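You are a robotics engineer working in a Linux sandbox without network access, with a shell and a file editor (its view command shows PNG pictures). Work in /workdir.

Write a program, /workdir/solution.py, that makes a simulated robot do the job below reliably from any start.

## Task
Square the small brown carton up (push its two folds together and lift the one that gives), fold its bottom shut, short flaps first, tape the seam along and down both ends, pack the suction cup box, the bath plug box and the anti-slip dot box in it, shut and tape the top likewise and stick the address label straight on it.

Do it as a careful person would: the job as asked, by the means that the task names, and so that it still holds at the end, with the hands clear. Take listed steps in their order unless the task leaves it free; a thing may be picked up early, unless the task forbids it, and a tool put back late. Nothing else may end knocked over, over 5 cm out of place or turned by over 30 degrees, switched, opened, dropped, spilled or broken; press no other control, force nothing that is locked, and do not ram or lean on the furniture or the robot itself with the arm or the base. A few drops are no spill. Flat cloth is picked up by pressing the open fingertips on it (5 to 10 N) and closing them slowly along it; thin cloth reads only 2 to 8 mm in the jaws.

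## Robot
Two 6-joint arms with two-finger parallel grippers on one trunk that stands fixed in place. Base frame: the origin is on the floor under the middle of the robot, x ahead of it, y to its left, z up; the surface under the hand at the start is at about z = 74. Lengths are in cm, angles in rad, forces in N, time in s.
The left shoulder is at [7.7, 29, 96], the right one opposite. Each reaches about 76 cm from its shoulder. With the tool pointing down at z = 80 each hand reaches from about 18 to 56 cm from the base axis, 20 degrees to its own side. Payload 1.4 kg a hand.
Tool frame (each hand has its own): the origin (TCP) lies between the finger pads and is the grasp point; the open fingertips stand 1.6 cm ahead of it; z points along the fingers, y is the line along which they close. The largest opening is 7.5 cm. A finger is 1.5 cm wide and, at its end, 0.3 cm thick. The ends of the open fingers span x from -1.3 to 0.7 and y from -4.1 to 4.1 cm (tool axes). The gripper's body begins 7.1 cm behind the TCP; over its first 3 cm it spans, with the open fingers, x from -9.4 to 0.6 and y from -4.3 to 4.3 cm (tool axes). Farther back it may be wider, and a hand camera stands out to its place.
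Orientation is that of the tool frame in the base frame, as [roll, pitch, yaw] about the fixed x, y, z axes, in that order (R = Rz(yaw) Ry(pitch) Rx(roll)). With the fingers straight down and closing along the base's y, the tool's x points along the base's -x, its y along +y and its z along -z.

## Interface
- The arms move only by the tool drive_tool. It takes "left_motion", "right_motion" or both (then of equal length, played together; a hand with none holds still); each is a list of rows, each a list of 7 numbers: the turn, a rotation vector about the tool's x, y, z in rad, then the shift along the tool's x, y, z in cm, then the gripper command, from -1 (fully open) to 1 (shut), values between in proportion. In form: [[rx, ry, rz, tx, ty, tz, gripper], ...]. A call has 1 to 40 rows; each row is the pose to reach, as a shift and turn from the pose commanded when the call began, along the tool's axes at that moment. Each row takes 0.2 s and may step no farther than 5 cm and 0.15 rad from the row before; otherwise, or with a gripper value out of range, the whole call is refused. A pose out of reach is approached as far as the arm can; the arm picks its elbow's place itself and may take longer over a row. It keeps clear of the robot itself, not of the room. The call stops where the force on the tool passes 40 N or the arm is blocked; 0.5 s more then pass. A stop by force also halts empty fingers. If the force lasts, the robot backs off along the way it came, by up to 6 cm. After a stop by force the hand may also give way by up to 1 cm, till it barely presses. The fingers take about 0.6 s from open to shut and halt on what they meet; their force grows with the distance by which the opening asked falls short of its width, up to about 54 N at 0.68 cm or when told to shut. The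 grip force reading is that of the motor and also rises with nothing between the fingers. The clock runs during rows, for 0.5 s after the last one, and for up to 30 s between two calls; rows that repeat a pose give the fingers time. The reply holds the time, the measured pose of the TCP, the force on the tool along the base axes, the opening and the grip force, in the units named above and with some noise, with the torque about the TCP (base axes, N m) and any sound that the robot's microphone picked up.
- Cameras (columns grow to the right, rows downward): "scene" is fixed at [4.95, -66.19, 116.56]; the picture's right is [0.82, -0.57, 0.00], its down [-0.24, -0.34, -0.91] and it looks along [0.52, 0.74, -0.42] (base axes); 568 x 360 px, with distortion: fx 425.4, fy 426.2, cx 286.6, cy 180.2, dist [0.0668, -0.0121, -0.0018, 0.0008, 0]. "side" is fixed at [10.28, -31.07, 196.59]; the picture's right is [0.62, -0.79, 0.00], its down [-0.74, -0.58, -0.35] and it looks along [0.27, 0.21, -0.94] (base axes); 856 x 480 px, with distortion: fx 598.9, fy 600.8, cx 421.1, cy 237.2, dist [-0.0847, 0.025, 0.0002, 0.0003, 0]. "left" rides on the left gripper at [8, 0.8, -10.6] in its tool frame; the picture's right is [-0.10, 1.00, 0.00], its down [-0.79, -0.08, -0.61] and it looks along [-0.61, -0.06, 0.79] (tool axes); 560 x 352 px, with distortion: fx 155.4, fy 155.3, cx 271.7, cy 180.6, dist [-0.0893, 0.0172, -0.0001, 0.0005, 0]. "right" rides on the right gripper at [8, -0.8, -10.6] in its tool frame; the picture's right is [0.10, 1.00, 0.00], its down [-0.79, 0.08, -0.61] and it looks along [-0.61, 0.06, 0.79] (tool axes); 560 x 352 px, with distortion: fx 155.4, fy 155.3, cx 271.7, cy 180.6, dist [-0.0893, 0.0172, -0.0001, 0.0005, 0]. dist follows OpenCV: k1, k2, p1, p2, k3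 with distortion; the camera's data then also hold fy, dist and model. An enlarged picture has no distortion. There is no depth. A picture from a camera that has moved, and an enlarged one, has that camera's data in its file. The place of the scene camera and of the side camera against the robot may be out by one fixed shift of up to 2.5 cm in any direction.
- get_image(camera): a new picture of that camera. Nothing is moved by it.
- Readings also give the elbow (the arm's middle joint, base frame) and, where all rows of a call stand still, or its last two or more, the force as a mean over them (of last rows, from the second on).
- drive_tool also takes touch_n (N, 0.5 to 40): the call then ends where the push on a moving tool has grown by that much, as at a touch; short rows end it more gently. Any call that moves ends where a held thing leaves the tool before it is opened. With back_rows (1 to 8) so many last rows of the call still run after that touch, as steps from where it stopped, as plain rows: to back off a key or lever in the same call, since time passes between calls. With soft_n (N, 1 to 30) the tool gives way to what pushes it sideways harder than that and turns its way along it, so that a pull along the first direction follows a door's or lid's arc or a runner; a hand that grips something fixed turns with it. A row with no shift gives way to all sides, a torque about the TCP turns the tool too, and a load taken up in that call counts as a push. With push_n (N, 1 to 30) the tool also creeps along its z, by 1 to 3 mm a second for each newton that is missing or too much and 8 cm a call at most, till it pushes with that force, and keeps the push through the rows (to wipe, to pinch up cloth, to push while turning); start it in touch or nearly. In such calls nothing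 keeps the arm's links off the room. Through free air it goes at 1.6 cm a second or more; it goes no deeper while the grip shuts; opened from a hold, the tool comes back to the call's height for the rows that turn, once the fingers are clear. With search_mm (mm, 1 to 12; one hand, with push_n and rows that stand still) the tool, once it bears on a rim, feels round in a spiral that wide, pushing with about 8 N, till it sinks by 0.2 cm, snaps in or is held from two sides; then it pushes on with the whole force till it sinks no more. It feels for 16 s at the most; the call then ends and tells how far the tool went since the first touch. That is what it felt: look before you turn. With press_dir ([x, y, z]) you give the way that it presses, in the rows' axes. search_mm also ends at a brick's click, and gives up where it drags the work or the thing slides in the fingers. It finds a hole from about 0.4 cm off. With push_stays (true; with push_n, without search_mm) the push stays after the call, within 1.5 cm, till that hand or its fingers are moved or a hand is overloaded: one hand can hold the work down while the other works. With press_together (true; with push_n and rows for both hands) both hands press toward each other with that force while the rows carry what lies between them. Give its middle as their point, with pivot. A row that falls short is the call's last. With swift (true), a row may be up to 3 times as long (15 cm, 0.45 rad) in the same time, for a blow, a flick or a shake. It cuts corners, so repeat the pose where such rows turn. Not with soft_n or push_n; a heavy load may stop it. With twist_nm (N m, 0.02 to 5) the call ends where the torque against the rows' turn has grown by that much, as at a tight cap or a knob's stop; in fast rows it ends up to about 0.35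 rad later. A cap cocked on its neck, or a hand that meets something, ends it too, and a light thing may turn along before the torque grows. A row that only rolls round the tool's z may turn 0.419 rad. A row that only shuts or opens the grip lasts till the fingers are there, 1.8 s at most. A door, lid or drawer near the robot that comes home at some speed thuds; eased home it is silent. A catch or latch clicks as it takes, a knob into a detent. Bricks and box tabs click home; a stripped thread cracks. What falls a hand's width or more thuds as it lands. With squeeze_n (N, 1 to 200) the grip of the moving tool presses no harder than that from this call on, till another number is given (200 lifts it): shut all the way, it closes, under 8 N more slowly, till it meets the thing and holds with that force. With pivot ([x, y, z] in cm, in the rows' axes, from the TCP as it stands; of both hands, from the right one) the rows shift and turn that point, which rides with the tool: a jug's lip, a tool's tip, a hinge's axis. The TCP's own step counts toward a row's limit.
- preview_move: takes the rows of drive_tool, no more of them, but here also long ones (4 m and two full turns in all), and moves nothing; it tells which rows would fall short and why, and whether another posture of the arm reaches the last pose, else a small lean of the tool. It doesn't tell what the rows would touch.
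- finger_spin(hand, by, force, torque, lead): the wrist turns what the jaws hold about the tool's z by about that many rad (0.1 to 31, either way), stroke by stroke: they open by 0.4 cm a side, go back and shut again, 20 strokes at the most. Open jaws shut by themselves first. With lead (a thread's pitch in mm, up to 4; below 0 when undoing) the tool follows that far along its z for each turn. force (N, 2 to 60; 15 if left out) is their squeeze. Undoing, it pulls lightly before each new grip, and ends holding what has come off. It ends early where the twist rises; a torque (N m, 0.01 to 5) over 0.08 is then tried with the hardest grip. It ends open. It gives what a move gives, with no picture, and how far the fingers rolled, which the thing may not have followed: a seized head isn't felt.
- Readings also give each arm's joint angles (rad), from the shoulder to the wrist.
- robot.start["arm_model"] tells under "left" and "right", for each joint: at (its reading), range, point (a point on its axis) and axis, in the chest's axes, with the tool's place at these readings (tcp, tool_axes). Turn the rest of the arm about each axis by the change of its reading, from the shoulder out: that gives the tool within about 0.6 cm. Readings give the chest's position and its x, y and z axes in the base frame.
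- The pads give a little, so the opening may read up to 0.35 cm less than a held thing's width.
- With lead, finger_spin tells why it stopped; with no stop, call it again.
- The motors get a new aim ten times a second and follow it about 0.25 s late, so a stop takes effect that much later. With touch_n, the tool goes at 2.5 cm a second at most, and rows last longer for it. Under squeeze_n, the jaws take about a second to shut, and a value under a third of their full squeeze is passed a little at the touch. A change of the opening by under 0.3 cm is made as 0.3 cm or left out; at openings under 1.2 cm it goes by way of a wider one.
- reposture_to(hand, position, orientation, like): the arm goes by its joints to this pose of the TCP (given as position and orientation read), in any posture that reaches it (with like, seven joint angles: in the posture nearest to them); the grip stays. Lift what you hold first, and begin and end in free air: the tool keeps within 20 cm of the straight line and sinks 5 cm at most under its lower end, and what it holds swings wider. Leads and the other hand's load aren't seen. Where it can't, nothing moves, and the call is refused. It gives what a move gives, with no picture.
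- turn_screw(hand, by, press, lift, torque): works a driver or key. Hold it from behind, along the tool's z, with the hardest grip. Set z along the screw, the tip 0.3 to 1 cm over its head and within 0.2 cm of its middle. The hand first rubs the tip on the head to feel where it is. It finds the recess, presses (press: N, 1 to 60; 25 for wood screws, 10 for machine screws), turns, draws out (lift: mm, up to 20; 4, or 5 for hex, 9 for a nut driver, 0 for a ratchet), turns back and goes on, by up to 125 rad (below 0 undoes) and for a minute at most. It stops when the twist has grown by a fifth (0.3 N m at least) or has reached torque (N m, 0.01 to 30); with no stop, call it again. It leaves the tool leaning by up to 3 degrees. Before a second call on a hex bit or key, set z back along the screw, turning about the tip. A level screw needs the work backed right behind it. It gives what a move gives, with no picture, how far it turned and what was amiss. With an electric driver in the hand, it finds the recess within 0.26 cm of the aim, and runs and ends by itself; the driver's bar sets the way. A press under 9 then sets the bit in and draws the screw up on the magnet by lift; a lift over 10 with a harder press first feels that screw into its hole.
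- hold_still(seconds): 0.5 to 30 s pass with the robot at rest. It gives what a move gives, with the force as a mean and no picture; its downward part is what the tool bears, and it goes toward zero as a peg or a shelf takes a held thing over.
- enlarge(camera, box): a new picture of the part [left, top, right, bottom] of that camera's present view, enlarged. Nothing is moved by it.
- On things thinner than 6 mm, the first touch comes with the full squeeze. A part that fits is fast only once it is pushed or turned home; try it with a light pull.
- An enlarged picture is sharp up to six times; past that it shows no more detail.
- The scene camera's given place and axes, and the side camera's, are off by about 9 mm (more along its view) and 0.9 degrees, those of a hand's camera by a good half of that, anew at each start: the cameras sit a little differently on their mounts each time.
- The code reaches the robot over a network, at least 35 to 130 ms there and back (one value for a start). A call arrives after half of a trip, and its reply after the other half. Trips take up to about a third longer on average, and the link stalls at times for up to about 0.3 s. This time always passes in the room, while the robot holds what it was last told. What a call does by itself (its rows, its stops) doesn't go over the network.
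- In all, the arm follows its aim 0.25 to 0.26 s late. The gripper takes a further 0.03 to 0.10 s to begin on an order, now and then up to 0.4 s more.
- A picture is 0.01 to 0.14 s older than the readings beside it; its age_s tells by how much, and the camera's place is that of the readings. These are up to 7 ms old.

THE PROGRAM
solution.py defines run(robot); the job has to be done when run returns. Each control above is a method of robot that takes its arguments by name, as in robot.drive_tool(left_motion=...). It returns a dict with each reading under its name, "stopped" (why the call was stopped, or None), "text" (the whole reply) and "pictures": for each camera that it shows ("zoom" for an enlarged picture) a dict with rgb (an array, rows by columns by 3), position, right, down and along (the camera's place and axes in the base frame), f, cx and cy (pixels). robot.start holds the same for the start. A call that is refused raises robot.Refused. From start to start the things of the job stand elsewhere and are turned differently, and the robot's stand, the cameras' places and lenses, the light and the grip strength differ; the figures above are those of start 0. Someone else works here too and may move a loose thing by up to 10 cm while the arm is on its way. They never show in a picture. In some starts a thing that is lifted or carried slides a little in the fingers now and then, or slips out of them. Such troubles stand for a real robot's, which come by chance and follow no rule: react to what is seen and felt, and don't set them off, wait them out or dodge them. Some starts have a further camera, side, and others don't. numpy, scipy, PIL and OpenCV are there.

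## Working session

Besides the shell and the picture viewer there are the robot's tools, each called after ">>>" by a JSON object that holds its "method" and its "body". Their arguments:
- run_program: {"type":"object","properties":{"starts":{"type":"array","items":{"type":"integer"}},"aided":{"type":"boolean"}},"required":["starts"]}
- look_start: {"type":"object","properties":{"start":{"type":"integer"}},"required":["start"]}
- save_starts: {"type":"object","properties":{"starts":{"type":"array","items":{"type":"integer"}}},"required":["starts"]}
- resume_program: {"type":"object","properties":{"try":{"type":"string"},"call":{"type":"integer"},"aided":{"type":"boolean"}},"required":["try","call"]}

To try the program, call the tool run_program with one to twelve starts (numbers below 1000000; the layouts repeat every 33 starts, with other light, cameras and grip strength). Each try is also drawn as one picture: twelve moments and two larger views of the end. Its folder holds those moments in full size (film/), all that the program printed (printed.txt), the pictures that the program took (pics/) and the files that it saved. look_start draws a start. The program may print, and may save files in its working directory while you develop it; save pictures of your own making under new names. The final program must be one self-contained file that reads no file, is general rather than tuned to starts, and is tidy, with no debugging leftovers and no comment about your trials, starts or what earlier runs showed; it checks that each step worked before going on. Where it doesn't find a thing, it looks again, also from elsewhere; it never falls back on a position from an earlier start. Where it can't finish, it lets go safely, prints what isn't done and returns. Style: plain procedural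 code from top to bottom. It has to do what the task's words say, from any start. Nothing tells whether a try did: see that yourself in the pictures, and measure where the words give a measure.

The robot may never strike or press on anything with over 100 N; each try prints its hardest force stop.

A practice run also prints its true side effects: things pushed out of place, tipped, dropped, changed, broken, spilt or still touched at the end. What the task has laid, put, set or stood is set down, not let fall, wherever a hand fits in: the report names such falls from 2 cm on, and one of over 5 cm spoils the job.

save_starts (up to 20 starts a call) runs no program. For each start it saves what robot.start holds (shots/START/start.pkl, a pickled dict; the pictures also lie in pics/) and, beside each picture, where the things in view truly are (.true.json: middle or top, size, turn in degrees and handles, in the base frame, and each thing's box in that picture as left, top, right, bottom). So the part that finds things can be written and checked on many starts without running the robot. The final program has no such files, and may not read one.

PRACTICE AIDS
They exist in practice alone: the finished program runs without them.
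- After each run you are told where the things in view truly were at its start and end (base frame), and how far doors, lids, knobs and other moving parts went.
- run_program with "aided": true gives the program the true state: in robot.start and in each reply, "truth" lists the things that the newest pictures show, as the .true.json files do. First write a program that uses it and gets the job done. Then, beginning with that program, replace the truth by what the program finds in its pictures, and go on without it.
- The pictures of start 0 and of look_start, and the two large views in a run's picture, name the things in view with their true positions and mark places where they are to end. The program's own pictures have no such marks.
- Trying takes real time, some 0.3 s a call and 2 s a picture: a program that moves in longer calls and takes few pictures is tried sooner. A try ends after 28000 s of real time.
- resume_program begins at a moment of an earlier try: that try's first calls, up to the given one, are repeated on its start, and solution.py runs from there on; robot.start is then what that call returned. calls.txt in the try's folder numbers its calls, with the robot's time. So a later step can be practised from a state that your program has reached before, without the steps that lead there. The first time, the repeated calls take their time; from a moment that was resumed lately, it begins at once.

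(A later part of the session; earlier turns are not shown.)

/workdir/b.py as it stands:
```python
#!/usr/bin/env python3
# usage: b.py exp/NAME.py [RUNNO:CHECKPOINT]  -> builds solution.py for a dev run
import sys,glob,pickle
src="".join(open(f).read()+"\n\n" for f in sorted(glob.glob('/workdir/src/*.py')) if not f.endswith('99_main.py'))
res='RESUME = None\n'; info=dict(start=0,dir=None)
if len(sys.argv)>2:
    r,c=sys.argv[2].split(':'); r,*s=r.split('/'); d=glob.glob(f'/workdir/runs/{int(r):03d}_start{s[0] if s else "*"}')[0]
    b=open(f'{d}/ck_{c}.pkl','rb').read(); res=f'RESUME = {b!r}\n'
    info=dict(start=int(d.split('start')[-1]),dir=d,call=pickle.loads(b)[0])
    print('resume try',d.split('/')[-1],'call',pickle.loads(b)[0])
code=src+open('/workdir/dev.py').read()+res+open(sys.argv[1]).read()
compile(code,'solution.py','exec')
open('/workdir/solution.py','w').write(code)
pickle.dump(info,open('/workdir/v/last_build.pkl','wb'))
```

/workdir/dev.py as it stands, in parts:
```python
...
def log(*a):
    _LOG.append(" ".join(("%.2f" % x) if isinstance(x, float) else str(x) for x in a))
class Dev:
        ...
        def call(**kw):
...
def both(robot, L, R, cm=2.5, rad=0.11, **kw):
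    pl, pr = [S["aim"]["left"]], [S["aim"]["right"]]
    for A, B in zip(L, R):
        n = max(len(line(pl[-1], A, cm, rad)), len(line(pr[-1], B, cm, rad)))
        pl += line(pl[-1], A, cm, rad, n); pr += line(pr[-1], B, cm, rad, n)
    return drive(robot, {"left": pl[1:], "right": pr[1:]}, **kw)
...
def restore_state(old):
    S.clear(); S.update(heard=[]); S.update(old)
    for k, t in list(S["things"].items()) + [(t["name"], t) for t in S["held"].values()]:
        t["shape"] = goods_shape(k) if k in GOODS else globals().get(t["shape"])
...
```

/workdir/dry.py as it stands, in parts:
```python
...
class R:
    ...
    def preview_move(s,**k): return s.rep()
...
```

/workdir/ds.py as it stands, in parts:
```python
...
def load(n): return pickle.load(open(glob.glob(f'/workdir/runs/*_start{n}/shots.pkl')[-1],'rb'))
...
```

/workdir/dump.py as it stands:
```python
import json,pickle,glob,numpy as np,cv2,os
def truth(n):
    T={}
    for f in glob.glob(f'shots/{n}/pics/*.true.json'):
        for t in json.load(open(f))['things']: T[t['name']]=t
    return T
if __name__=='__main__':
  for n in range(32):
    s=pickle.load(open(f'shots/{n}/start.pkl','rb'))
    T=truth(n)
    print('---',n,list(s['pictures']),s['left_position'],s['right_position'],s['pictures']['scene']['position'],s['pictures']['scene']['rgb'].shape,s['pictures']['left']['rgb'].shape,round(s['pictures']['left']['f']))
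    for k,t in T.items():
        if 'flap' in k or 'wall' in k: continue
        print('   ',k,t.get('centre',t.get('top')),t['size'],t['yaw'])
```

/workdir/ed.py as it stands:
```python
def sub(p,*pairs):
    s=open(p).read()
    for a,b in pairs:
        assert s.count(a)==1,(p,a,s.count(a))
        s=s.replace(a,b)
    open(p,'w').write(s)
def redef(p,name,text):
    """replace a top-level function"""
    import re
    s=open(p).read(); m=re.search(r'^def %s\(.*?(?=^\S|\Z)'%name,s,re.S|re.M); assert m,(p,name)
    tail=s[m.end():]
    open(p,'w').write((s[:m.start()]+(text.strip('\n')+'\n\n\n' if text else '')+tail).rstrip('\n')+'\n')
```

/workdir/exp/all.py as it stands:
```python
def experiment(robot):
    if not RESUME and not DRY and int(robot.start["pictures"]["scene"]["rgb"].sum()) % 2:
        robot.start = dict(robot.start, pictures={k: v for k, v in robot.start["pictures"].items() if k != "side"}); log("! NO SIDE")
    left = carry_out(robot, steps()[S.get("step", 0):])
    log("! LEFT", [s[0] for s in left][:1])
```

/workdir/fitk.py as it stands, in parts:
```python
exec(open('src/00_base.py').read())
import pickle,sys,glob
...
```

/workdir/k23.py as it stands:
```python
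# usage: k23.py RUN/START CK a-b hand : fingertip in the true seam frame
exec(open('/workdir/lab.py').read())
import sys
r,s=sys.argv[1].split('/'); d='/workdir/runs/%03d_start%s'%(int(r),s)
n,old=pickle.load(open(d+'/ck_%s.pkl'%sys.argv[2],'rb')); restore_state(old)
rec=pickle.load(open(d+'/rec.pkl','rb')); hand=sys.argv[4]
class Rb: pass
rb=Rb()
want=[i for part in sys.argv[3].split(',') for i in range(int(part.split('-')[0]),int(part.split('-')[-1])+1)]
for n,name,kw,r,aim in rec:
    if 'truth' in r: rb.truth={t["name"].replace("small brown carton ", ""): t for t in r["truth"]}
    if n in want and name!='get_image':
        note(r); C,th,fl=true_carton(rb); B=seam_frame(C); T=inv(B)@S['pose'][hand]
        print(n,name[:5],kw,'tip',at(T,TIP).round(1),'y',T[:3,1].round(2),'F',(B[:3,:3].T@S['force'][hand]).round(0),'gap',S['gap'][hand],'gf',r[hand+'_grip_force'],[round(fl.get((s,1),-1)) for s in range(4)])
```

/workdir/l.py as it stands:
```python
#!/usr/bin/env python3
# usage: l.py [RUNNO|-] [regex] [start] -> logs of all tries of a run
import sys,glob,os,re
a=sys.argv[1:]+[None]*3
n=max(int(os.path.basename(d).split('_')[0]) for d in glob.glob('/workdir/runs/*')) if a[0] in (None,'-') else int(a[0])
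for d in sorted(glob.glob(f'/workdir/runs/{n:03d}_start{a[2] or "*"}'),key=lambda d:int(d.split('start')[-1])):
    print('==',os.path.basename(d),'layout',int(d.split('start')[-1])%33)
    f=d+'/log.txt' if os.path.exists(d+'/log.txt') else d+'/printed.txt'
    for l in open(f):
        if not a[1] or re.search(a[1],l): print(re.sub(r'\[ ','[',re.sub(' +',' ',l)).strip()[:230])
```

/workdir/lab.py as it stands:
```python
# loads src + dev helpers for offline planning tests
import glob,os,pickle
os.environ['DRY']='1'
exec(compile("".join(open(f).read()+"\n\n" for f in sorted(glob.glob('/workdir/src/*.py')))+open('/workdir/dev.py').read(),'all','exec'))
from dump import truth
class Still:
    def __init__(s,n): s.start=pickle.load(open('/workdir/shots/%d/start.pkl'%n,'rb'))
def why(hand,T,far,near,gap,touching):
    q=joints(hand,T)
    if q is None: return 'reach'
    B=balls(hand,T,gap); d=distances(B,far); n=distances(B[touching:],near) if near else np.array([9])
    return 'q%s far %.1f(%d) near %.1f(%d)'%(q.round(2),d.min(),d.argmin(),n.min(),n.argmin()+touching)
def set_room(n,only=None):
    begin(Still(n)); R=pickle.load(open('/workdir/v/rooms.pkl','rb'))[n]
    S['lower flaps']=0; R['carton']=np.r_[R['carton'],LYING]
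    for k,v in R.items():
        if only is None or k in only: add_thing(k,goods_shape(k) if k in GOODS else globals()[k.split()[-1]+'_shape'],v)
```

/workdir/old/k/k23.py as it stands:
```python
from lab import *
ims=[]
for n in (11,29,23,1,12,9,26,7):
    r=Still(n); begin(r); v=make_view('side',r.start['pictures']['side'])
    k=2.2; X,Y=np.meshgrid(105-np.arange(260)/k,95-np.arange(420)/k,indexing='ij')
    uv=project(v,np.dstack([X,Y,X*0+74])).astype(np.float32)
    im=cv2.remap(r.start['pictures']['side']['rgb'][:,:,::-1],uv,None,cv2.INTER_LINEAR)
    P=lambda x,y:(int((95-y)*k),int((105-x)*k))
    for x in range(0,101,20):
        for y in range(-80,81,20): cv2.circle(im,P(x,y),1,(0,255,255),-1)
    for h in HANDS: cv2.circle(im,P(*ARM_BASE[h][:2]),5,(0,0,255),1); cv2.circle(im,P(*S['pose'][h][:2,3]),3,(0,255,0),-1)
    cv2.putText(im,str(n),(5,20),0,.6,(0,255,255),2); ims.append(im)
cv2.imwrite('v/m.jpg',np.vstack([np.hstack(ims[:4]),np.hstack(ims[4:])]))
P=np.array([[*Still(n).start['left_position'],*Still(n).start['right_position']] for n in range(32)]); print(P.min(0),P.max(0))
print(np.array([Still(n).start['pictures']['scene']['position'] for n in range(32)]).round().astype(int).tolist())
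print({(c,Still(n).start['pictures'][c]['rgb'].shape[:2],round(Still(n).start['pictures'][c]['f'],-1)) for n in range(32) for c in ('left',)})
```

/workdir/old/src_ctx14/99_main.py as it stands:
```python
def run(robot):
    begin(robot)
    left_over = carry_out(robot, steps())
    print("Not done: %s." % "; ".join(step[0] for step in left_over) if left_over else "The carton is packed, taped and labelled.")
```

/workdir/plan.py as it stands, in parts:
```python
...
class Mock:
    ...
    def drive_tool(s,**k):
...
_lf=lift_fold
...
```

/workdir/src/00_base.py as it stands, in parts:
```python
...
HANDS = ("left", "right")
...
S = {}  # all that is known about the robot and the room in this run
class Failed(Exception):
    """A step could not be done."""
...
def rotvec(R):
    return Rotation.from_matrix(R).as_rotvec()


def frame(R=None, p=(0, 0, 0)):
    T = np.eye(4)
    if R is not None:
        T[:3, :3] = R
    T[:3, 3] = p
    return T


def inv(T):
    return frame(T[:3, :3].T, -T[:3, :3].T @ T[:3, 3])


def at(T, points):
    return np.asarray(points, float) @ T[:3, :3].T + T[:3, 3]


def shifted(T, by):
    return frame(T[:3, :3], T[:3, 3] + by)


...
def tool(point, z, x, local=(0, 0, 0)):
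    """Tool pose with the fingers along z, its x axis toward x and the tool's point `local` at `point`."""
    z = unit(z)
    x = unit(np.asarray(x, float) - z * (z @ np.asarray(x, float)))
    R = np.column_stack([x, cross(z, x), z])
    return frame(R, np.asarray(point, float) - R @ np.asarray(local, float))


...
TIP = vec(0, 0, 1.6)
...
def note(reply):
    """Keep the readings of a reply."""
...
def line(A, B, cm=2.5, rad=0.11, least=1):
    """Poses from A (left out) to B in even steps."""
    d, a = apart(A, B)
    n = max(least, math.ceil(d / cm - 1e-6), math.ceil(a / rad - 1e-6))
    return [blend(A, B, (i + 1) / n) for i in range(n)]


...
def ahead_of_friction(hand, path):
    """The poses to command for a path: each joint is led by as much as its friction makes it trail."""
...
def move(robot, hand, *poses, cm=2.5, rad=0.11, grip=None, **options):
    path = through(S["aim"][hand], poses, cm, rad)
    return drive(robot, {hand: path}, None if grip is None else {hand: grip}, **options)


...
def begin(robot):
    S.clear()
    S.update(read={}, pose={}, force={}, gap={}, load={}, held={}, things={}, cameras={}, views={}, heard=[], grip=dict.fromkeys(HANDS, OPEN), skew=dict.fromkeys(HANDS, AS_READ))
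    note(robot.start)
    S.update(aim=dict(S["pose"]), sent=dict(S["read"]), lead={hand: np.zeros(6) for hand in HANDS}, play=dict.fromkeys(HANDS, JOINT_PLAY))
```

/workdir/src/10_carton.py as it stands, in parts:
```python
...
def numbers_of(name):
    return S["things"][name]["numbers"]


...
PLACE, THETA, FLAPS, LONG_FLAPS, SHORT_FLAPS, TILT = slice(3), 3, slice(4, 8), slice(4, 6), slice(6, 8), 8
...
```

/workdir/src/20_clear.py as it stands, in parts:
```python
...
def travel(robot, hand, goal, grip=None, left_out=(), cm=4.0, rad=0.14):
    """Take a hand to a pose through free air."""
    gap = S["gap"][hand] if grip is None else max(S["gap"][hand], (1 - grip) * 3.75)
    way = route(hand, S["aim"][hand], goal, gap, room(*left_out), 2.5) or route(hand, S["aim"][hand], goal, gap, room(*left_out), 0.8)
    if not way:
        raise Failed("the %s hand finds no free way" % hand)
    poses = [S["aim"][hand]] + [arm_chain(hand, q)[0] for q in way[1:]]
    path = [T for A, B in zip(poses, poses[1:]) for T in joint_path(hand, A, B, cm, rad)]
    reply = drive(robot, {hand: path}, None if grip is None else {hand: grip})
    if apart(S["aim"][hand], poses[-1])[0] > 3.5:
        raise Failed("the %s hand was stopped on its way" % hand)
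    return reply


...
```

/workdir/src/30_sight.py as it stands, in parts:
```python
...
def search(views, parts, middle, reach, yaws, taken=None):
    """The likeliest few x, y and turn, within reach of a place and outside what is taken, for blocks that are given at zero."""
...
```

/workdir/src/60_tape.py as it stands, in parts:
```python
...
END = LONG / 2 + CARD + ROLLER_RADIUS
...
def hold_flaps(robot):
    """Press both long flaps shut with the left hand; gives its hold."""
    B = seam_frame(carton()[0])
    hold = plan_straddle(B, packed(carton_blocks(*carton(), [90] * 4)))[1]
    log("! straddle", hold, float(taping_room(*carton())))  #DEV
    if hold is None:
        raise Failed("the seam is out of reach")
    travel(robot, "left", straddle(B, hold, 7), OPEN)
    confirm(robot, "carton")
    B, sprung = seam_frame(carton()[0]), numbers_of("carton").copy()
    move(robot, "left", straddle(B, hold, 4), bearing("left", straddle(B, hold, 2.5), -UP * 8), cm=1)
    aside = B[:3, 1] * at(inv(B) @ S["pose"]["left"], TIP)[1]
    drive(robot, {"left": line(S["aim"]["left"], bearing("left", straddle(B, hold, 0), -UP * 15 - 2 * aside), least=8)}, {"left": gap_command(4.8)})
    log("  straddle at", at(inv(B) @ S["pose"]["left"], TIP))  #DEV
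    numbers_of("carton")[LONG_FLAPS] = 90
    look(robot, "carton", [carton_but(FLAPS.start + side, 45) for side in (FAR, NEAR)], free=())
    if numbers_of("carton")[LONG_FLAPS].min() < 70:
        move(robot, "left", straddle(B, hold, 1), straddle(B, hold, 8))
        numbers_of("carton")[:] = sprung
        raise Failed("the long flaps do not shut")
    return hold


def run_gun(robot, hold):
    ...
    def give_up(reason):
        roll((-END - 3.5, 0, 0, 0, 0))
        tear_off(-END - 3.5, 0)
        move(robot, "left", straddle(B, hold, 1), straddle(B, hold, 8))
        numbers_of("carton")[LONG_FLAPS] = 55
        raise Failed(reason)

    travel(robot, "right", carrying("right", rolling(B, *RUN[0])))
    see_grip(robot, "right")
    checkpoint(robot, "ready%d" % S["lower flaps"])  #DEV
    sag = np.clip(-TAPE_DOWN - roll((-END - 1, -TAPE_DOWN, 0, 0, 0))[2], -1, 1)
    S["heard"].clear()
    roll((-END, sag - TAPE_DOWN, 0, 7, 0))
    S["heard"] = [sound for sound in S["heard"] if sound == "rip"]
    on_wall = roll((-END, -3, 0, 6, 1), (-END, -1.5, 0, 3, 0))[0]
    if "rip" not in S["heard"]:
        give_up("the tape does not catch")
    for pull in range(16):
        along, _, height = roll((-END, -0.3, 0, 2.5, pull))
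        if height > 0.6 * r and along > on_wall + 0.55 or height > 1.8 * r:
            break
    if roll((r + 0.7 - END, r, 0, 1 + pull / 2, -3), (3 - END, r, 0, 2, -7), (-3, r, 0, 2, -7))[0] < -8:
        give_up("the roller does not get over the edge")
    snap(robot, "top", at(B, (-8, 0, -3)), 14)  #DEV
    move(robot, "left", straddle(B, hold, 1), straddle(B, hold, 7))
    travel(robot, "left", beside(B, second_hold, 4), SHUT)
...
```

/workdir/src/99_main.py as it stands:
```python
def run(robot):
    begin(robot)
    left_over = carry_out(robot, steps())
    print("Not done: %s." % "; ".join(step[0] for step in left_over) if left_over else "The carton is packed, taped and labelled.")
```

```bash
cd /workdir && export OMP_NUM_THREADS=1 && python k23.py 71/183 ready0 175-182 left; cat > k24.py <<'E'
exec(open('/workdir/lab.py').read())
import sys
r,s=sys.argv[1].split('/'); d='/workdir/runs/%03d_start%s'%(int(r),s)
n,old=pickle.load(open(d+'/ck_%s.pkl'%sys.argv[2],'rb')); restore_state(old)
rec=pickle.load(open(d+'/rec.pkl','rb')); hand=sys.argv[4]
want=[i for part in sys.argv[3].split(',') for i in range(int(part.split('-')[0]),int(part.split('-')[-1])+1)]
last=None
for (n,name,kw,r,a0),nx in zip(rec,rec[1:]):
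    if n in want and name!='get_image':
        note(r); A=nx[4][hand]; P=S['pose'][hand]
        if np.allclose(A,a0[hand]) and not r['stopped']: continue
        print(n,(P-A)[:3,3].round(1),np.degrees(rotvec(P[:3,:3]@A[:3,:3].T)).round(1),S['force'][hand].round(0),(r['stopped'] or '')[:40])
E
python k24.py 71/183 ready0 140-200 right; grep -l reposture exp/*.py old/*/*.py old/*.py 2>/dev/null | head
```

```text
175 drive {} tip [ 8.1 -0.1  1.2] y [ 0.01 -1.   -0.  ] F [1. 0. 4.] gap 4.82 gf 1.8 [84, 84, 99, 99]
176 drive {'squeeze_n': 200} tip [ 8.1 -0.1  1.2] y [ 0.01 -1.   -0.  ] F [0. 0. 4.] gap 4.82 gf 1.5 [84, 84, 98, 99]
177 drive {} tip [ 8.1 -0.1  1.2] y [ 0. -1. -0.] F [ 2. -0.  4.] gap 4.82 gf 1.8 [84, 84, 98, 99]
178 drive {} tip [ 8.1 -0.1  1.2] y [ 0. -1. -0.] F [ 1. -0.  4.] gap 4.82 gf 1.4 [84, 84, 98, 99]
179 drive {} tip [ 3.6  1.9 38.4] y [-0.05 -1.    0.01] F [ 0. -1. -2.] gap 4.79 gf 0.1 [53, 53, 98, 99]
180 drive {} tip [ 32.5 -20.2   6.4] y [ 0.68 -0.71 -0.16] F [-1. -0.  1.] gap 4.79 gf 0.0 [53, 53, 98, 99]
141 [-0.2 -0.   0. ] [-0.   0.  -0.1] [-3.  1.  0.] 
145 [-0.2  0.1 -0.1] [ 0.   0.3 -0.1] [ 4. -1.  1.] 
147 [-0.  0.  0.] [-0.   0.1 -0.2] [ 0.  0. -0.] 
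149 [ 0.1  0.1 -0. ] [-0.1  0.1  0.1] [-2.  2.  1.] 
150 [-0.1 -0.1 -0. ] [ 0.1 -0.1 -0.1] [-3.  0.  0.] 
152 [-2.1  0.3 -2.1] [ 0.3  5.2 -0.8] [-1.  0. -6.] 
153 [-1.5 -0.1 -1.7] [-0.9  4.1 -0.6] [-3.  3. -4.] 
154 [-0.3 -0.3  0.1] [-0.6  0.1  0.1] [-1. -0.  1.] 
156 [-0.3  0.  -0.3] [ 0.1  0.7 -0. ] [-1.  2. -2.] 
160 [ 0.1 -0.1  0.3] [ 0.   0.2 -0. ] [-4.  3.  1.] 
164 [-0.1 -0.   0. ] [ 0.  -0.  -0.2] [ 1. -2.  1.] 
165 [-0.2 -0.1  0.1] [ 0.  -0.  -0.2] [-1.  0.  2.] 
167 [-1.3 -0.3 -2.1] [-0.7  3.9 -0.1] [ 2. -1. -5.] 
175 [0. 0. 0.] [0. 0. 0.] [0. 0. 0.] stopped in row 6 (right hand): the held 
177 [0.  0.2 0.1] [-0.2 -0.1  0.6] [ 0.  1. -1.] 
178 [ 0.  0. -0.] [0.2 0.  0.2] [ 3. -0.  2.] 
184 [-0.  -0.   0.3] [ 0.  -0.1 -0.1] [-4.  4. -1.] 
188 [-0.  -0.1  0.1] [-0.  -0.4  0.1] [ 4. -4. -1.] 
189 [-0.3 -0.8  1.7] [ 0.2 -0.3 -1.3] [-3. -4. 10.] 
190 [-0.4 -1.2  2.2] [ 0.3 -0.4 -1.8] [-6. -2. 12.] 
191 [-0.2 -1.7  2.7] [ 0.  -1.  -2.2] [-2. -6.  9.] 
193 [-1.2 -0.3 -2.4] [-0.9  3.6 -0. ] [-0.  1. -7.] 
194 [-1.2 -0.1 -2.2] [-1.   4.3 -0.5] [ 1. -1. -5.] 
195 [-0.1 -0.2  0.2] [-0.7 -0.3  0.5] [-2.  0. -0.] 
197 [-0.1 -0.1 -0.1] [0.2 0.1 0.2] [ 2. -2. -2.] 
```

```bash
cd /workdir && cat runs/0[4-7]*/log.txt | grep -E "^ +#[0-9]+ drive_tool" | sed -E 's/^ +#[0-9]+ drive_tool //; s/[0-9.]+/N/g; s/\| heard.*//; s/^heard.*//' | cut -c1-200 | sort | uniq -c | sort -rn | head -24
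cat > exp/rp.py <<'E'
def experiment(robot):
    def show(tag): log(tag, *[((S["read"][h] - S["sent"][h])[:3, 3].round(2), np.degrees(rotvec(S["read"][h][:3, :3] @ S["sent"][h][:3, :3].T)).round(1)) for h in HANDS], robot.t)
    T = tool((35, 25, 95), (0.3, 0, -1), (-1, 0, 0))
    move(robot, "left", T); show("moved")
    S["sent"]["left"] = shifted(S["sent"]["left"], (0.5, 0, 1.5))
    move(robot, "left", shifted(T, (0, 10, 0))); show("astray")
    A = S["sent"]["left"]
    r = note(robot.reposture_to(hand="left", position=A[:3, 3].tolist(), orientation=Rotation.from_matrix(A[:3, :3]).as_euler("xyz").tolist())); show("reposture"); log(r["text"][:200])
    move(robot, "left", shifted(T, (0, 10, 0))); show("again")
    move(robot, "left", T); show("back")
    A = S["sent"]["left"]
    r = note(robot.reposture_to(hand="left", position=A[:3, 3].tolist(), orientation=Rotation.from_matrix(A[:3, :3]).as_euler("xyz").tolist())); show("reposture")
    move(robot, "left", shifted(T, (0, 10, 0))); show("again")
    log(robot.preview_move(left_motion=[[0, 0, 0, 0, 0, 0, -1], [0, 0, 0, 0, 0, 100, -1]])["text"][:900])
E
./b.py exp/rp.py
```

```text
    311 
     70 stopped in row N (right hand): the force on the tool passed its limit at N N (the readings are from after the stop); the commanded pose is now the measured one
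     31 stopped in row N (right hand): the held thing left the tool; the commanded pose is now the measured one
     25 stops so far: N
     25 stopped in row N (left hand): the held thing left the tool; the commanded pose is now the measured one
     20 right hand out of reach, approached as far as the arm can: row N (row N: the arm would meet the other arm; short by N cm and N rad)
     12 stopped in row N (left hand): the force on the tool passed its limit at N N (the readings are from after the stop); the commanded pose is now the measured one
     11 the right forearm leant on something, up to N N
      8 the left forearm leant on something, up to N N
      6 left hand out of reach, approached as far as the arm can: row N (row N: the arm would meet the other arm; short by N cm and N rad)
      4 the right forearm leant on something, up to N N | stops so far: N
      4 stopped in row N (right hand): the arm was blocked (hand on something outside); the commanded pose is now the measured one
      3 the left forearm leant on something, up to N N 
      3 head pan, tilt: [-N, N]
      2 the left upper arm leant on something, up to N N
      2 stopped in row N (right hand): the arm was blocked; the commanded pose is now the measured one
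      1 the right forearm leant on something, up to N N | stops so far: N | stopped in row N (right hand): the arm was blocked (forearm on something outside); the commanded pose is now the measured one
      1 the right forearm leant on something, up to N N 
      1 the left upper arm leant on something, up to N N 
      1 left hand out of reach, approached as far as the arm can: row N (row N: the arm can't take that pose from this posture; short by N cm and N rad)
      1 left hand out of reach, approached as far as the arm can: row N (row N: joint N at its end (N is at the shoulder); short by N cm and N rad)
```

>>> {"method": "run_program", "body": {"starts": [0], "aided": true}}

```text
start 0: the program ran to its end; ended at 9 s after 8 calls; force stops 0; side effects: none; picture: runs/072_start0/film.png
truly, at the start (base frame, cm): suction cup box middle [30.2, 14.2, 75.8], turned -61.0 degrees; small brown carton inside top [39.8, -7.0, 81.8], turned -87.0 degrees; bath plug box middle [47.3, 17.1, 75.5], turned 116.0 degrees; anti-slip dot box middle [32.8, 26.1, 75.3], turned 164.0 degrees; address label middle [60.8, 14.3, 81.5], turned -78.0 degrees; small brown carton left bottom flap middle [35.6, -3.7, 74.8], turned to 0.0 degrees (shut 90.0, open 0.0); small brown carton front bottom flap middle [35.4, -7.3, 74.2], turned to 0.0 degrees (shut 90.0, open 0.0); small brown carton back bottom flap middle [36.1, -22.2, 75.1], turned to 0.0 degrees (shut 90.0, open 0.0); small brown carton left wall middle [44.1, -3.3, 74.8], turned to 2.0 degrees (shut 90.0, open 0.0); small brown carton right bottom flap middle [36.6, -25.7, 74.4], turned to -0.0 degrees (shut 90.0, open 0.0); small brown carton back wall middle [44.9, -21.8, 75.1], turned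 to 178.0 degrees (shut 90.0, open 0.0); small brown carton right wall middle [45.1, -25.3, 74.4], turned to 2.0 degrees (shut 90.0, open 0.0); small brown carton left top flap middle [52.6, -2.9, 74.8], turned to 0.0 degrees (shut 90.0, open 0.0); small brown carton front top flap middle [53.1, -6.4, 74.2], turned to 0.0 degrees (shut 90.0, open 0.0); small brown carton back top flap middle [53.8, -21.4, 75.1], turned to 0.0 degrees (shut 90.0, open 0.0); label feeder middle [64.1, 15.0, 77.7], turned -78.0 degrees
truly, at the end (base frame, cm): suction cup box middle [30.2, 14.2, 75.8], turned -61.0 degrees; small brown carton inside top [39.8, -7.0, 81.8], turned -87.0 degrees; bath plug box middle [47.3, 17.1, 75.5], turned 116.0 degrees; anti-slip dot box middle [32.8, 26.1, 75.3], turned 164.0 degrees; address label middle [60.8, 14.3, 81.5], turned -78.0 degrees; small brown carton left bottom flap middle [35.6, -3.7, 74.8], turned to 0.0 degrees (shut 90.0, open 0.0); small brown carton front bottom flap middle [35.4, -7.3, 74.2], turned to 0.0 degrees (shut 90.0, open 0.0); small brown carton back bottom flap middle [36.1, -22.2, 75.1], turned to 0.0 degrees (shut 90.0, open 0.0); small brown carton left wall middle [44.1, -3.3, 74.8], turned to 2.0 degrees (shut 90.0, open 0.0); spare tape roll middle [60.0, 42.9, 76.4], turned -177.0 degrees; small brown carton right bottom flap middle [36.6, -25.7, 74.4], turned to -0.0 degrees (shut 90.0, open 0.0); small brown carton back wall middle [44.9, -21.8, 75.1], turned to 178.0 degrees (shut 90.0, open 0.0); door lever middle [5.4, 51.3, 102.1], turned to -0.0 degrees (shut 0.0, open 40.0); small brown carton right wall middle [45.1, -25.3, 74.4], turned to 2.0 degrees (shut 90.0, open 0.0); small brown carton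 left top flap middle [52.6, -2.9, 74.8], turned to 0.0 degrees (shut 90.0, open 0.0); small brown carton front top flap middle [53.1, -6.4, 74.2], turned to 0.0 degrees (shut 90.0, open 0.0)
truly, parts that move: small brown carton left bottom flap turns from 90 (shut) to 0 (open) degrees: 0 at the start, 0 to 0 on the way, 0 at the end; small brown carton front bottom flap turns from 90 (shut) to 0 (open) degrees: 0 at the start, 0 to 0 on the way, 0 at the end; small brown carton back bottom flap turns from 90 (shut) to 0 (open) degrees: 0 at the start, 0 to 0 on the way, 0 at the end; small brown carton left wall turns from 90 (shut) to 0 (open) degrees: 2 at the start, 2 to 2 on the way, 2 at the end; small brown carton right bottom flap turns from 90 (shut) to 0 (open) degrees: -0 at the start, -0 to -0 on the way, -0 at the end; small brown carton back wall turns from 90 (shut) to 0 (open) degrees: 178 at the start, 178 to 178 on the way, 178 at the end; small brown carton right wall turns from 90 (shut) to 0 (open) degrees: 2 at the start, 2 to 2 on the way, 2 at the end; small brown carton left top flap turns from 90 (shut) to 0 (open) degrees: 0 at the start, 0 to 0 on the way, 0 at the end
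```

```bash
cd /workdir && ./l.py - | sed 's/array//g'
```

```text
== 072_start0 layout 0
moved (([0.06, -0.05, -0.06]), ([0.4, 0.8, 0.2])) (([0.01, 0.01, 0. ]), ([-0. , 0. , 0.1])) 1.80
astray (([-0.7 , -0.04, -1.61]), ([0.3, -0.1, 0.4])) (([0.01, 0.01, 0. ]), ([0., 0., 0.])) 3.30
reposture (([-0.16, 0.12, -0.11]), ([0.4, -0.3, 0.4])) (([0.01, 0. , 0. ]), ([0., 0., 0.])) 4.20
time: 4.2
left_position: [35.02, 35.15, 94.88]
left_orientation: [-3.142, 0.292, -3.14]
left_ft_force: [-2.1, -0.3, -1.3]
left_wrist_torque: [0.01, -0.02, 0.01]
left_finger_gap: 7.5
left_grip_force: 0
again (([-0.17, 0.08, -0.15]), ([0.3, -0.2, 0.3])) (([0.01, 0.01, 0. ]), ([0., 0., 0.])) 5.10
back (([-0.28, 0.13, -0.12]), ([-0.5, 0.1, -0.6])) (([0.01, 0.01, 0. ]), ([0., 0., 0.])) 6.50
reposture (([-0.23, 0.08, -0.12]), ([-0.5, 0.1, -0.6])) (([0.01, 0.01, 0. ]), ([0., 0., 0.])) 7.50
again (([-0.15, -0.06, -0.09]), ([0.2, 0. , 0.2])) (([0.01, 0.01, 0. ]), ([0., 0., 0.])) 8.90
left hand would fall short: row 2 (row 2: joint 2 at its end (1 is at the shoulder); short by 43.8 cm and 0.0 rad; no clear posture reaches the last pose from here)
real time 11 s, calls 8, sim 9 s
```

```bash
cd /workdir && export OMP_NUM_THREADS=1 && python - <<'E'
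from ed import *
redef('src/00_base.py','drive','''def send(robot, rows, **options):
    """Command some poses in one call. A stop drops the commands of both hands, so a hand that was to hold still is given its own again."""
    before, motions = dict(S["read"]), {}
    for hand in rows:
        steps = [inv(S["sent"][hand]) @ T for T in rows[hand]]
        motions[hand + "_motion"] = [[float(v) for v in (*rotvec(D[:3, :3]), *D[:3, 3], S["grip"][hand])] for D in steps]
    reply = note(robot.drive_tool(**motions, **options))
    reply = dict(reply, cut_short=bool(reply["stopped"]) or "out of reach" in reply["text"])
    for hand in HANDS:
        S["astray"][hand] |= reply["cut_short"]
        if hand in rows:
            S["sent"][hand] = S["read"][hand] if reply["cut_short"] else rows[hand][-1]
    if reply["stopped"] and len(rows) == 1:
        wanted = dict(S["sent"])
        S["sent"].update({hand: before[hand] for hand in HANDS if hand not in rows})
        count = max(len(line(S["sent"][hand], wanted[hand], 1.0, 0.05)) for hand in HANDS)
        if count > 1:
            send(robot, {hand: line(S["sent"][hand], wanted[hand], least=count) for hand in HANDS})
    return reply


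def drive(robot, paths, grips=None, **options):
    """Play lists of tool poses, one a row, given in the base frame for one hand or both."""
    S["grip"].update(grips or {})
    S["views"].clear()
    count = max(len(p) for p in paths.values())
    rows = {hand: [] for hand in paths}
    for poses in zip(*[ahead_of_friction(hand, path + path[-1:] * (count - len(path))) for hand, path in paths.items()]):
        steps = {hand: ((rows[hand] or [S["sent"][hand]])[-1], T, 4.9, 0.148) for hand, T in zip(paths, poses)}
        parts = max(len(line(*step)) for step in steps.values())
        rows = {hand: rows[hand] + line(*steps[hand], parts) for hand in paths}
    while any(rows.values()):
        reply = send(robot, {hand: rows[hand][:40] for hand in paths}, **options)
        for hand in paths:
            S["aim"][hand] = S["pose"][hand].copy() if reply["cut_short"] else paths[hand][-1]
            S["lead"][hand] *= not reply["cut_short"]
        slipped = re.search(r"row (\\d+) \\((\\w+) hand\\): the held thing left", reply["text"])
        if slipped and slipped[2] in S["held"]:
            raise Failed("the %s slipped from the fingers" % S["held"][slipped[2]]["name"])
        if slipped:
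            rows = {hand: rows[hand][int(slipped[1]):] or rows[hand][-1:] for hand in paths}
            parts = max(len(line(S["sent"][hand], rows[hand][0], 2.0, 0.1)) for hand in paths)
            rows = {hand: line(S["sent"][hand], rows[hand][0], 2.0, 0.1, parts) + rows[hand][1:] for hand in paths}
        else:
            rows = {hand: [] if reply["cut_short"] else rows[hand][40:] for hand in paths}
    return reply


def renew_command(robot, hand):
    """After a stop a hand's command is known only roughly; give it anew in the base frame."""
    if S["astray"][hand]:
        T, S["astray"][hand] = S["sent"][hand], False
        try:
            note(robot.reposture_to(hand=hand, position=T[:3, 3].tolist(), orientation=Rotation.from_matrix(T[:3, :3]).as_euler("xyz").tolist()))
        except robot.Refused:
            log("! renew refused")  #DEV
            S["astray"][hand] = True
''')
sub('src/00_base.py',('''    S.update(aim=dict(S["pose"]), sent=dict(S["read"]), lead''','''    S.update(aim=dict(S["pose"]), sent=dict(S["read"]), astray=dict.fromkeys(HANDS, False), lead'''))
sub('src/20_clear.py',('''    reply = drive(robot, {hand: path}, None if grip is None else {hand: grip})
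    if apart''','''    renew_command(robot, hand)
    reply = drive(robot, {hand: path}, None if grip is None else {hand: grip})
    if apart'''))
sub('src/60_tape.py',('''    if numbers_of("carton")[LONG_FLAPS].min() < 70:
        move(robot, "left", straddle''','''    if numbers_of("carton")[LONG_FLAPS].min() < 70 or abs(at(inv(B) @ S["pose"]["left"], TIP)[2]) > 1.3:
        move(robot, "left", straddle'''),
('''    if "rip" not in S["heard"]:
        give_up("the tape does not catch")
''','''    if "rip" not in S["heard"] or on_wall > 2.2 - END:
        give_up("the tape does not catch")
'''))
E
sed -n 120,200p dev.py; grep -n "stopped\|reply = \|= travel\|= move\|= drive" src/[3-9]*.py; grep -n "def " plan.py dry.py
```

```text
def carton_state(robot, tag=""):
    if not robot.truth: return None, 90, {}
    C, th, fl = true_carton(robot)
    g = lambda e: " ".join("%3.0f" % fl[s, e] if (s, e) in fl else "  ?" for s in SIDES)
    low = max([abs(v - S.get("lower flaps", 0)) for (s, e), v in fl.items() if e < 0] + [0])
    log("  %s wall %.0f | %s |%s" % (tag, th, g(1), " LOW " + g(-1) if low > 6 else ""), *(() if C is None else (C[:3, 3].round(1), "yaw %.0f tip %.0f" % (yaw_of(C[:3, 1]) - 90, math.degrees(math.acos(C[2, 2]))))))
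    return C, th, fl
def jmove(robot, hand, *poses, **kw):
    path, A = [], S["aim"][hand]
    for T in poses:
        if slack(hand, T) < 0: log("SLACK", hand, slack(hand, T), joints(hand, T))
        path += joint_path(hand, A, T); A = T
    return drive(robot, {hand: path}, **kw)
def both(robot, L, R, cm=2.5, rad=0.11, **kw):
    pl, pr = [S["aim"]["left"]], [S["aim"]["right"]]
    for A, B in zip(L, R):
        n = max(len(line(pl[-1], A, cm, rad)), len(line(pr[-1], B, cm, rad)))
        pl += line(pl[-1], A, cm, rad, n); pr += line(pr[-1], B, cm, rad, n)
    return drive(robot, {"left": pl[1:], "right": pr[1:]}, **kw)
class Fixed:
    def __init__(self, *blocks): self.blocks = list(blocks)
    def __call__(self, numbers): return self.blocks
def room0():
    S["things"] = {}; S.pop("room", None)
    for name, numbers in (("suction cup box", (30.2, 14.2, -61)), ("bath plug box", (47.3, 17.1, 116)), ("anti-slip dot box", (32.8, 26.1, 164))):
        add_thing(name, goods_shape(name), numbers)
    for name, b in {"table": block(frame(None, (50, 0, 64)), (200, 200, 20)), "feeder": block(frame(turn(UP, -78), (64.1, 15, 77.7)), (12, 11.8, 7.5)), "wall": block(frame(None, (30, 59, 100)), (200, 20, 200)),
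        "leaflet": block(frame(turn(UP, 3) @ turn((0, 1, 0), 27), (66.5, -14, 87)), (1, 42, 30))}.items():
        add_thing(name, Fixed(b), ())
    S.setdefault("load", {})
def true_numbers(robot, tag=""):
    C, th, fl = carton_state(robot, tag)
    if C is None: return None
    old = numbers_of("carton"); R = C[:3, :3] @ turn((0, 1, 0), old[8]).T
    if R[2, 2] < 0.95: log("!! posture is off", R[2, 2]); return None
    return vec(C[0, 3], C[1, 3], yaw_of(R[:, 0]), th, *[fl.get((s, 1), old[4 + s]) for s in SIDES], old[8])
def see_carton(robot, tag=""):
    n = true_numbers(robot, tag)
    if n is not None and not (DRY and "carton" in S["things"]):
        if "carton" in S["things"]: _LOG[-1] += " off %s" % (numbers_of("carton") - n)[:3].round(1)
        add_thing("carton", carton_shape, n)
def skew0():
    set_skew("left", skew_for("left", [0.4, 0.6, -0.6, -4.0, -1.3, 1.3], vec(0, -0.4, -0.1)))
    set_skew("right", skew_for("right", [0.1, 0, 1.0, -0.2, -0.8, -0.5], vec(0, -0.3, -0.2)))
def gun_state(robot, key):
    B = S["B"]; G = inv(B) @ S["pose"]["right"] @ inv(S["held"]["right"]["grip"])
    t = robot.truth.get("blue tape gun", {}); c = at(B @ G, (-3.6, -0.75, 2.9)); i = robot.truth.get("inside", {})
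    log("#%d" % robot.n, "roll", np.round(key, 1), "->", at(G, ROLLER).round(1), "%.0f" % math.degrees(math.atan2(G[0, 0], -G[2, 0])), *(("gun", (B[:3, :3].T @ (vec(*t["centre"]) - c)).round(1)) if t else ()), *(("box", at(inv(B), i["top"])[:2].round(1)) if i else ()))
def boxes_state(robot):
    C = true_carton(robot)[0] if robot.truth else None
    if C is not None: log("  boxes", *["%s %s %.0f" % (k[:4], at(inv(C), t["centre"]).round(1), wrap(t["yaw"] - yaw_of(C[:3, 1]), 180)) for k, t in robot.truth.items() if k in GOODS and np.abs(at(inv(C), t['centre'])[:2]).max() < 12])


def true_look(robot, *names):
    if "carton" in names: see_carton(robot)
    for k in names:
        if k in GOODS and k in robot.truth and not DRY: t = robot.truth[k]; log("      believed - true", numbers_of(k) - (*t["centre"][:2], t["yaw"])); numbers_of(k)[:] = *t["centre"][:2], t["yaw"]
def look_from(robot, hand, target, side, dist=22):
    best = None
    for R in leanings(75, range(0, 360, 20)):
        v = R @ vec(-0.61, 0, 0.79)
        for d in (dist, dist + 6):
            T = frame(R, target + unit(side) * d - R @ vec(8, 0, -10.6)); w = -v @ unit(side)
            if w > 0.85 and (best is None or w > best[0]) and margin(hand, T, room(), None, 7.5) > 2 and between(balls(hand, T), standing(other(hand))) > 3: best = w, T
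    travel(robot, hand, best[1])
def begin_step(robot, title):
    S["step"] = [s[0] for s in steps()].index(title)
    if "carton" in S["things"]: S["dev_centre"] = carton()[0][:3, 3]
    log("! ====", S["step"], title, "t%.0f" % robot.t)
    if not DRY: checkpoint(robot, "s%d" % S["step"])
def true_place(robot, name):
    T = robot.truth
    if name == "carton": return true_numbers(robot)
    if name in GOODS and name in T: return vec(*T[name]["centre"][:2], T[name]["yaw"])
    if name == "gun" and "blue tape gun" in T: t = T["blue tape gun"]; return vec(*at(on_table((*t["centre"][:2], t["yaw"])), (3.6, .75, 0))[:2], t["yaw"])
    if name == "feeder" and "address label" in T: t = T["address label"]; return vec(*t["centre"][:2], t["yaw"] + 90)
def plain_state():
    strip = lambda k, t: dict(t, shape=None if k in GOODS or k == "in hand" else t["shape"].__name__)
    return dict(S, views={}, things={k: strip(k, t) for k, t in S["things"].items()}, held={h: strip(t["name"], t) for h, t in S["held"].items()})
def restore_state(old):
    S.clear(); S.update(heard=[]); S.update(old)
src/38_square.py:113:        if move_both(robot, *zip(*[pushing(*key) for key in keys]), cm=0.8, rad=0.04)["stopped"]:
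src/38_square.py:114:            raise Failed("the hands were stopped on the folds")
plan.py:7:    def rep(s,P=None):
plan.py:12:    def drive_tool(s,**k):
plan.py:24:    def hold_still(s,seconds): s.t+=seconds; return s.rep()
plan.py:25:def look(*a,**k): return 0.0
plan.py:26:def nothing(*a,**k): return None,20,{}
plan.py:28:def shows(*a): return []
plan.py:30:def take(robot,hand,name,grip):
plan.py:33:def release(robot,hand,gap):
plan.py:36:def lift_fold(robot):
plan.py:43:def push_flaps(robot,pose,angles,forces): _pf(robot,pose,angles,dict(forces))
plan.py:45:def ahead_of_friction(hand,path):
plan.py:49:def one(n):
dry.py:17:    def rep(s,P=None):
dry.py:22:    def drive_tool(s,**k):
dry.py:36:    def hold_still(s,**k): return s.rep()
dry.py:37:    def preview_move(s,**k): return s.rep()
dry.py:38:    def get_image(s,camera): return dict(text='',truth=T,pictures={camera:start['pictures'][camera]})
dry.py:39:    def enlarge(s,camera,box): return dict(text='',pictures={'zoom':start['pictures'][camera]})
```

```bash
cd /workdir && export OMP_NUM_THREADS=1 && sed -i 's/S.clear(); S.update(heard=\[\]); S.update(old)/S.clear(); S.update(heard=[], astray=dict.fromkeys(HANDS, False)); S.update(old)/' dev.py && python plan.py 0 | tail -3 && ./b.py exp/all.py && cat plan.py
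```

```text
0 STOP tape the bottom t330 cpu 15 pinch 1 pass 1 gun 1
 !! FAILED tape the bottom the long flaps do not shut
# kinematic dry run of the whole job on modelled layouts: plan.py 0,1,2 [v]
exec(open('/workdir/lab.py').read())
from multiprocessing import Pool
class Mock:
    class Refused(Exception): pass
    n=0; t=0; truth={}
    def rep(s,P=None):
        o=dict(text='',stopped=None,time=s.t)
        for h in HANDS:
            A=(P or {}).get(h,S['sent'][h]); o[h+'_position']=A[:3,3]; o[h+'_orientation']=Rotation.from_matrix(A[:3,:3]).as_euler('xyz'); o[h+'_ft_force']=[0,0,0]; o[h+'_finger_gap']=max(s.width.get(h,.3),(1-S['grip'][h])*3.75)
        return o
    def drive_tool(s,**k):
        s.n+=1; P={}
        for h in HANDS:
            rows=k.get(h+'_motion')
            if rows is None: continue
            bad=0
            for r in rows:
                P[h]=S['sent'][h]@frame(Rotation.from_rotvec(r[:3]).as_matrix(),r[3:6]); bad+=joints(h,P[h],AS_READ) is None
            if bad: log('!! out of reach',h,bad)
            n=len(rows)
        s.t+=n*.2+.6; S.setdefault('heard',[]).append('rip')
        return s.rep(P)
    def hold_still(s,seconds): s.t+=seconds; return s.rep()
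def look(*a,**k): return 0.0
def nothing(*a,**k): return None,20,{}
survey=see_grip=snap=boxes_state=carton_state=tr=gun_state=checkpoint=state=print_=nothing
def shows(*a): return []
_take=take
def take(robot,hand,name,grip):
    robot.width[hand]=handling(name)[0]; _take(robot,hand,name,grip)
_release=release
def release(robot,hand,gap):
    _release(robot,hand,gap); robot.width[hand]=.3
_lf=lift_fold
def lift_fold(robot):
    global bearing
    b=bearing; bearing=lambda hand,T,*a: T
    try: _lf(robot)
    finally: bearing=b
flap_state=nothing
_pf=push_flaps
def push_flaps(robot,pose,angles,forces): _pf(robot,pose,angles,dict(forces))
_aof=ahead_of_friction
def ahead_of_friction(hand,path):
    w=min(-1 if q is None else min((q-JOINT_LOW).min(),(JOINT_HIGH-q).min()) for T in path for q in [joints(hand,T)])
    if w<-0.03: log('!  beyond limit',hand,'%.2f'%w,[f.name for f in traceback.extract_stack()[-5:-2]])
    return _aof(hand,path)
def one(n):
    global print
    _LOG.clear(); set_room(n); S['heard']=[]; S['play']=dict.fromkeys(HANDS,0*JOINT_PLAY); S["gun's place"]=numbers_of('gun').copy(); r=Mock(); r.width={}; t0=time.time(); print=nothing
    for h in HANDS: S['aim'][h]=S['pose'][h]=S['sent'][h]=S['read'][h]=tool((30,ARM_BASE[h][1]*.7,104),-UP,(-1,0,0))
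    try: left=carry_out(r,steps()); res='OK' if not left else 'STOP '+left[0][0]
    except Exception: res='CRASH '+traceback.format_exc()[-500:]
    L=[l for l in _LOG if l.startswith('!' if len(sys.argv)>2 else ('!!','!  '))]
    L=list(dict.fromkeys(L))
    return re.sub(r'array|np\.float64| +(?= )|(?<=\[) ','','%d %s t%.0f cpu %.0f pinch %d pass %d gun %d'%(n,res,r.t,time.time()-t0,*[sum(l.startswith(k) for l in _LOG) for k in ('! pinch','! shift','! shift gun')])+''.join('\n   '+l[:200] for l in L))
if __name__=='__main__':
    N=range(32) if sys.argv[1]=='all' else [int(a) for a in sys.argv[1].split(',')]
    with Pool(2) as p:
        for o in p.imap(one,N): sys.stdout.write(o+'\n'); sys.stdout.flush()
```

```bash
cd /workdir && export OMP_NUM_THREADS=1 && python - <<'E'
from ed import *
sub('plan.py',('''_lf=lift_fold
def lift_fold(robot):
    global bearing
    b=bearing; bearing=lambda hand,T,*a: T
    try: _lf(robot)
    finally: bearing=b
''','''def stiff(f):
    def g(*args):
        global bearing
        b=bearing; bearing=lambda hand,T,*a: T
        try: return f(*args)
        finally: bearing=b
    return g
lift_fold,hold_flaps,run_gun=map(stiff,(lift_fold,hold_flaps,run_gun))
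'''))
E
python plan.py 0 | tail -3 && ./b.py exp/all.py
```

```text
0 OK t711 cpu 35 pinch 2 pass 6 gun 2
```

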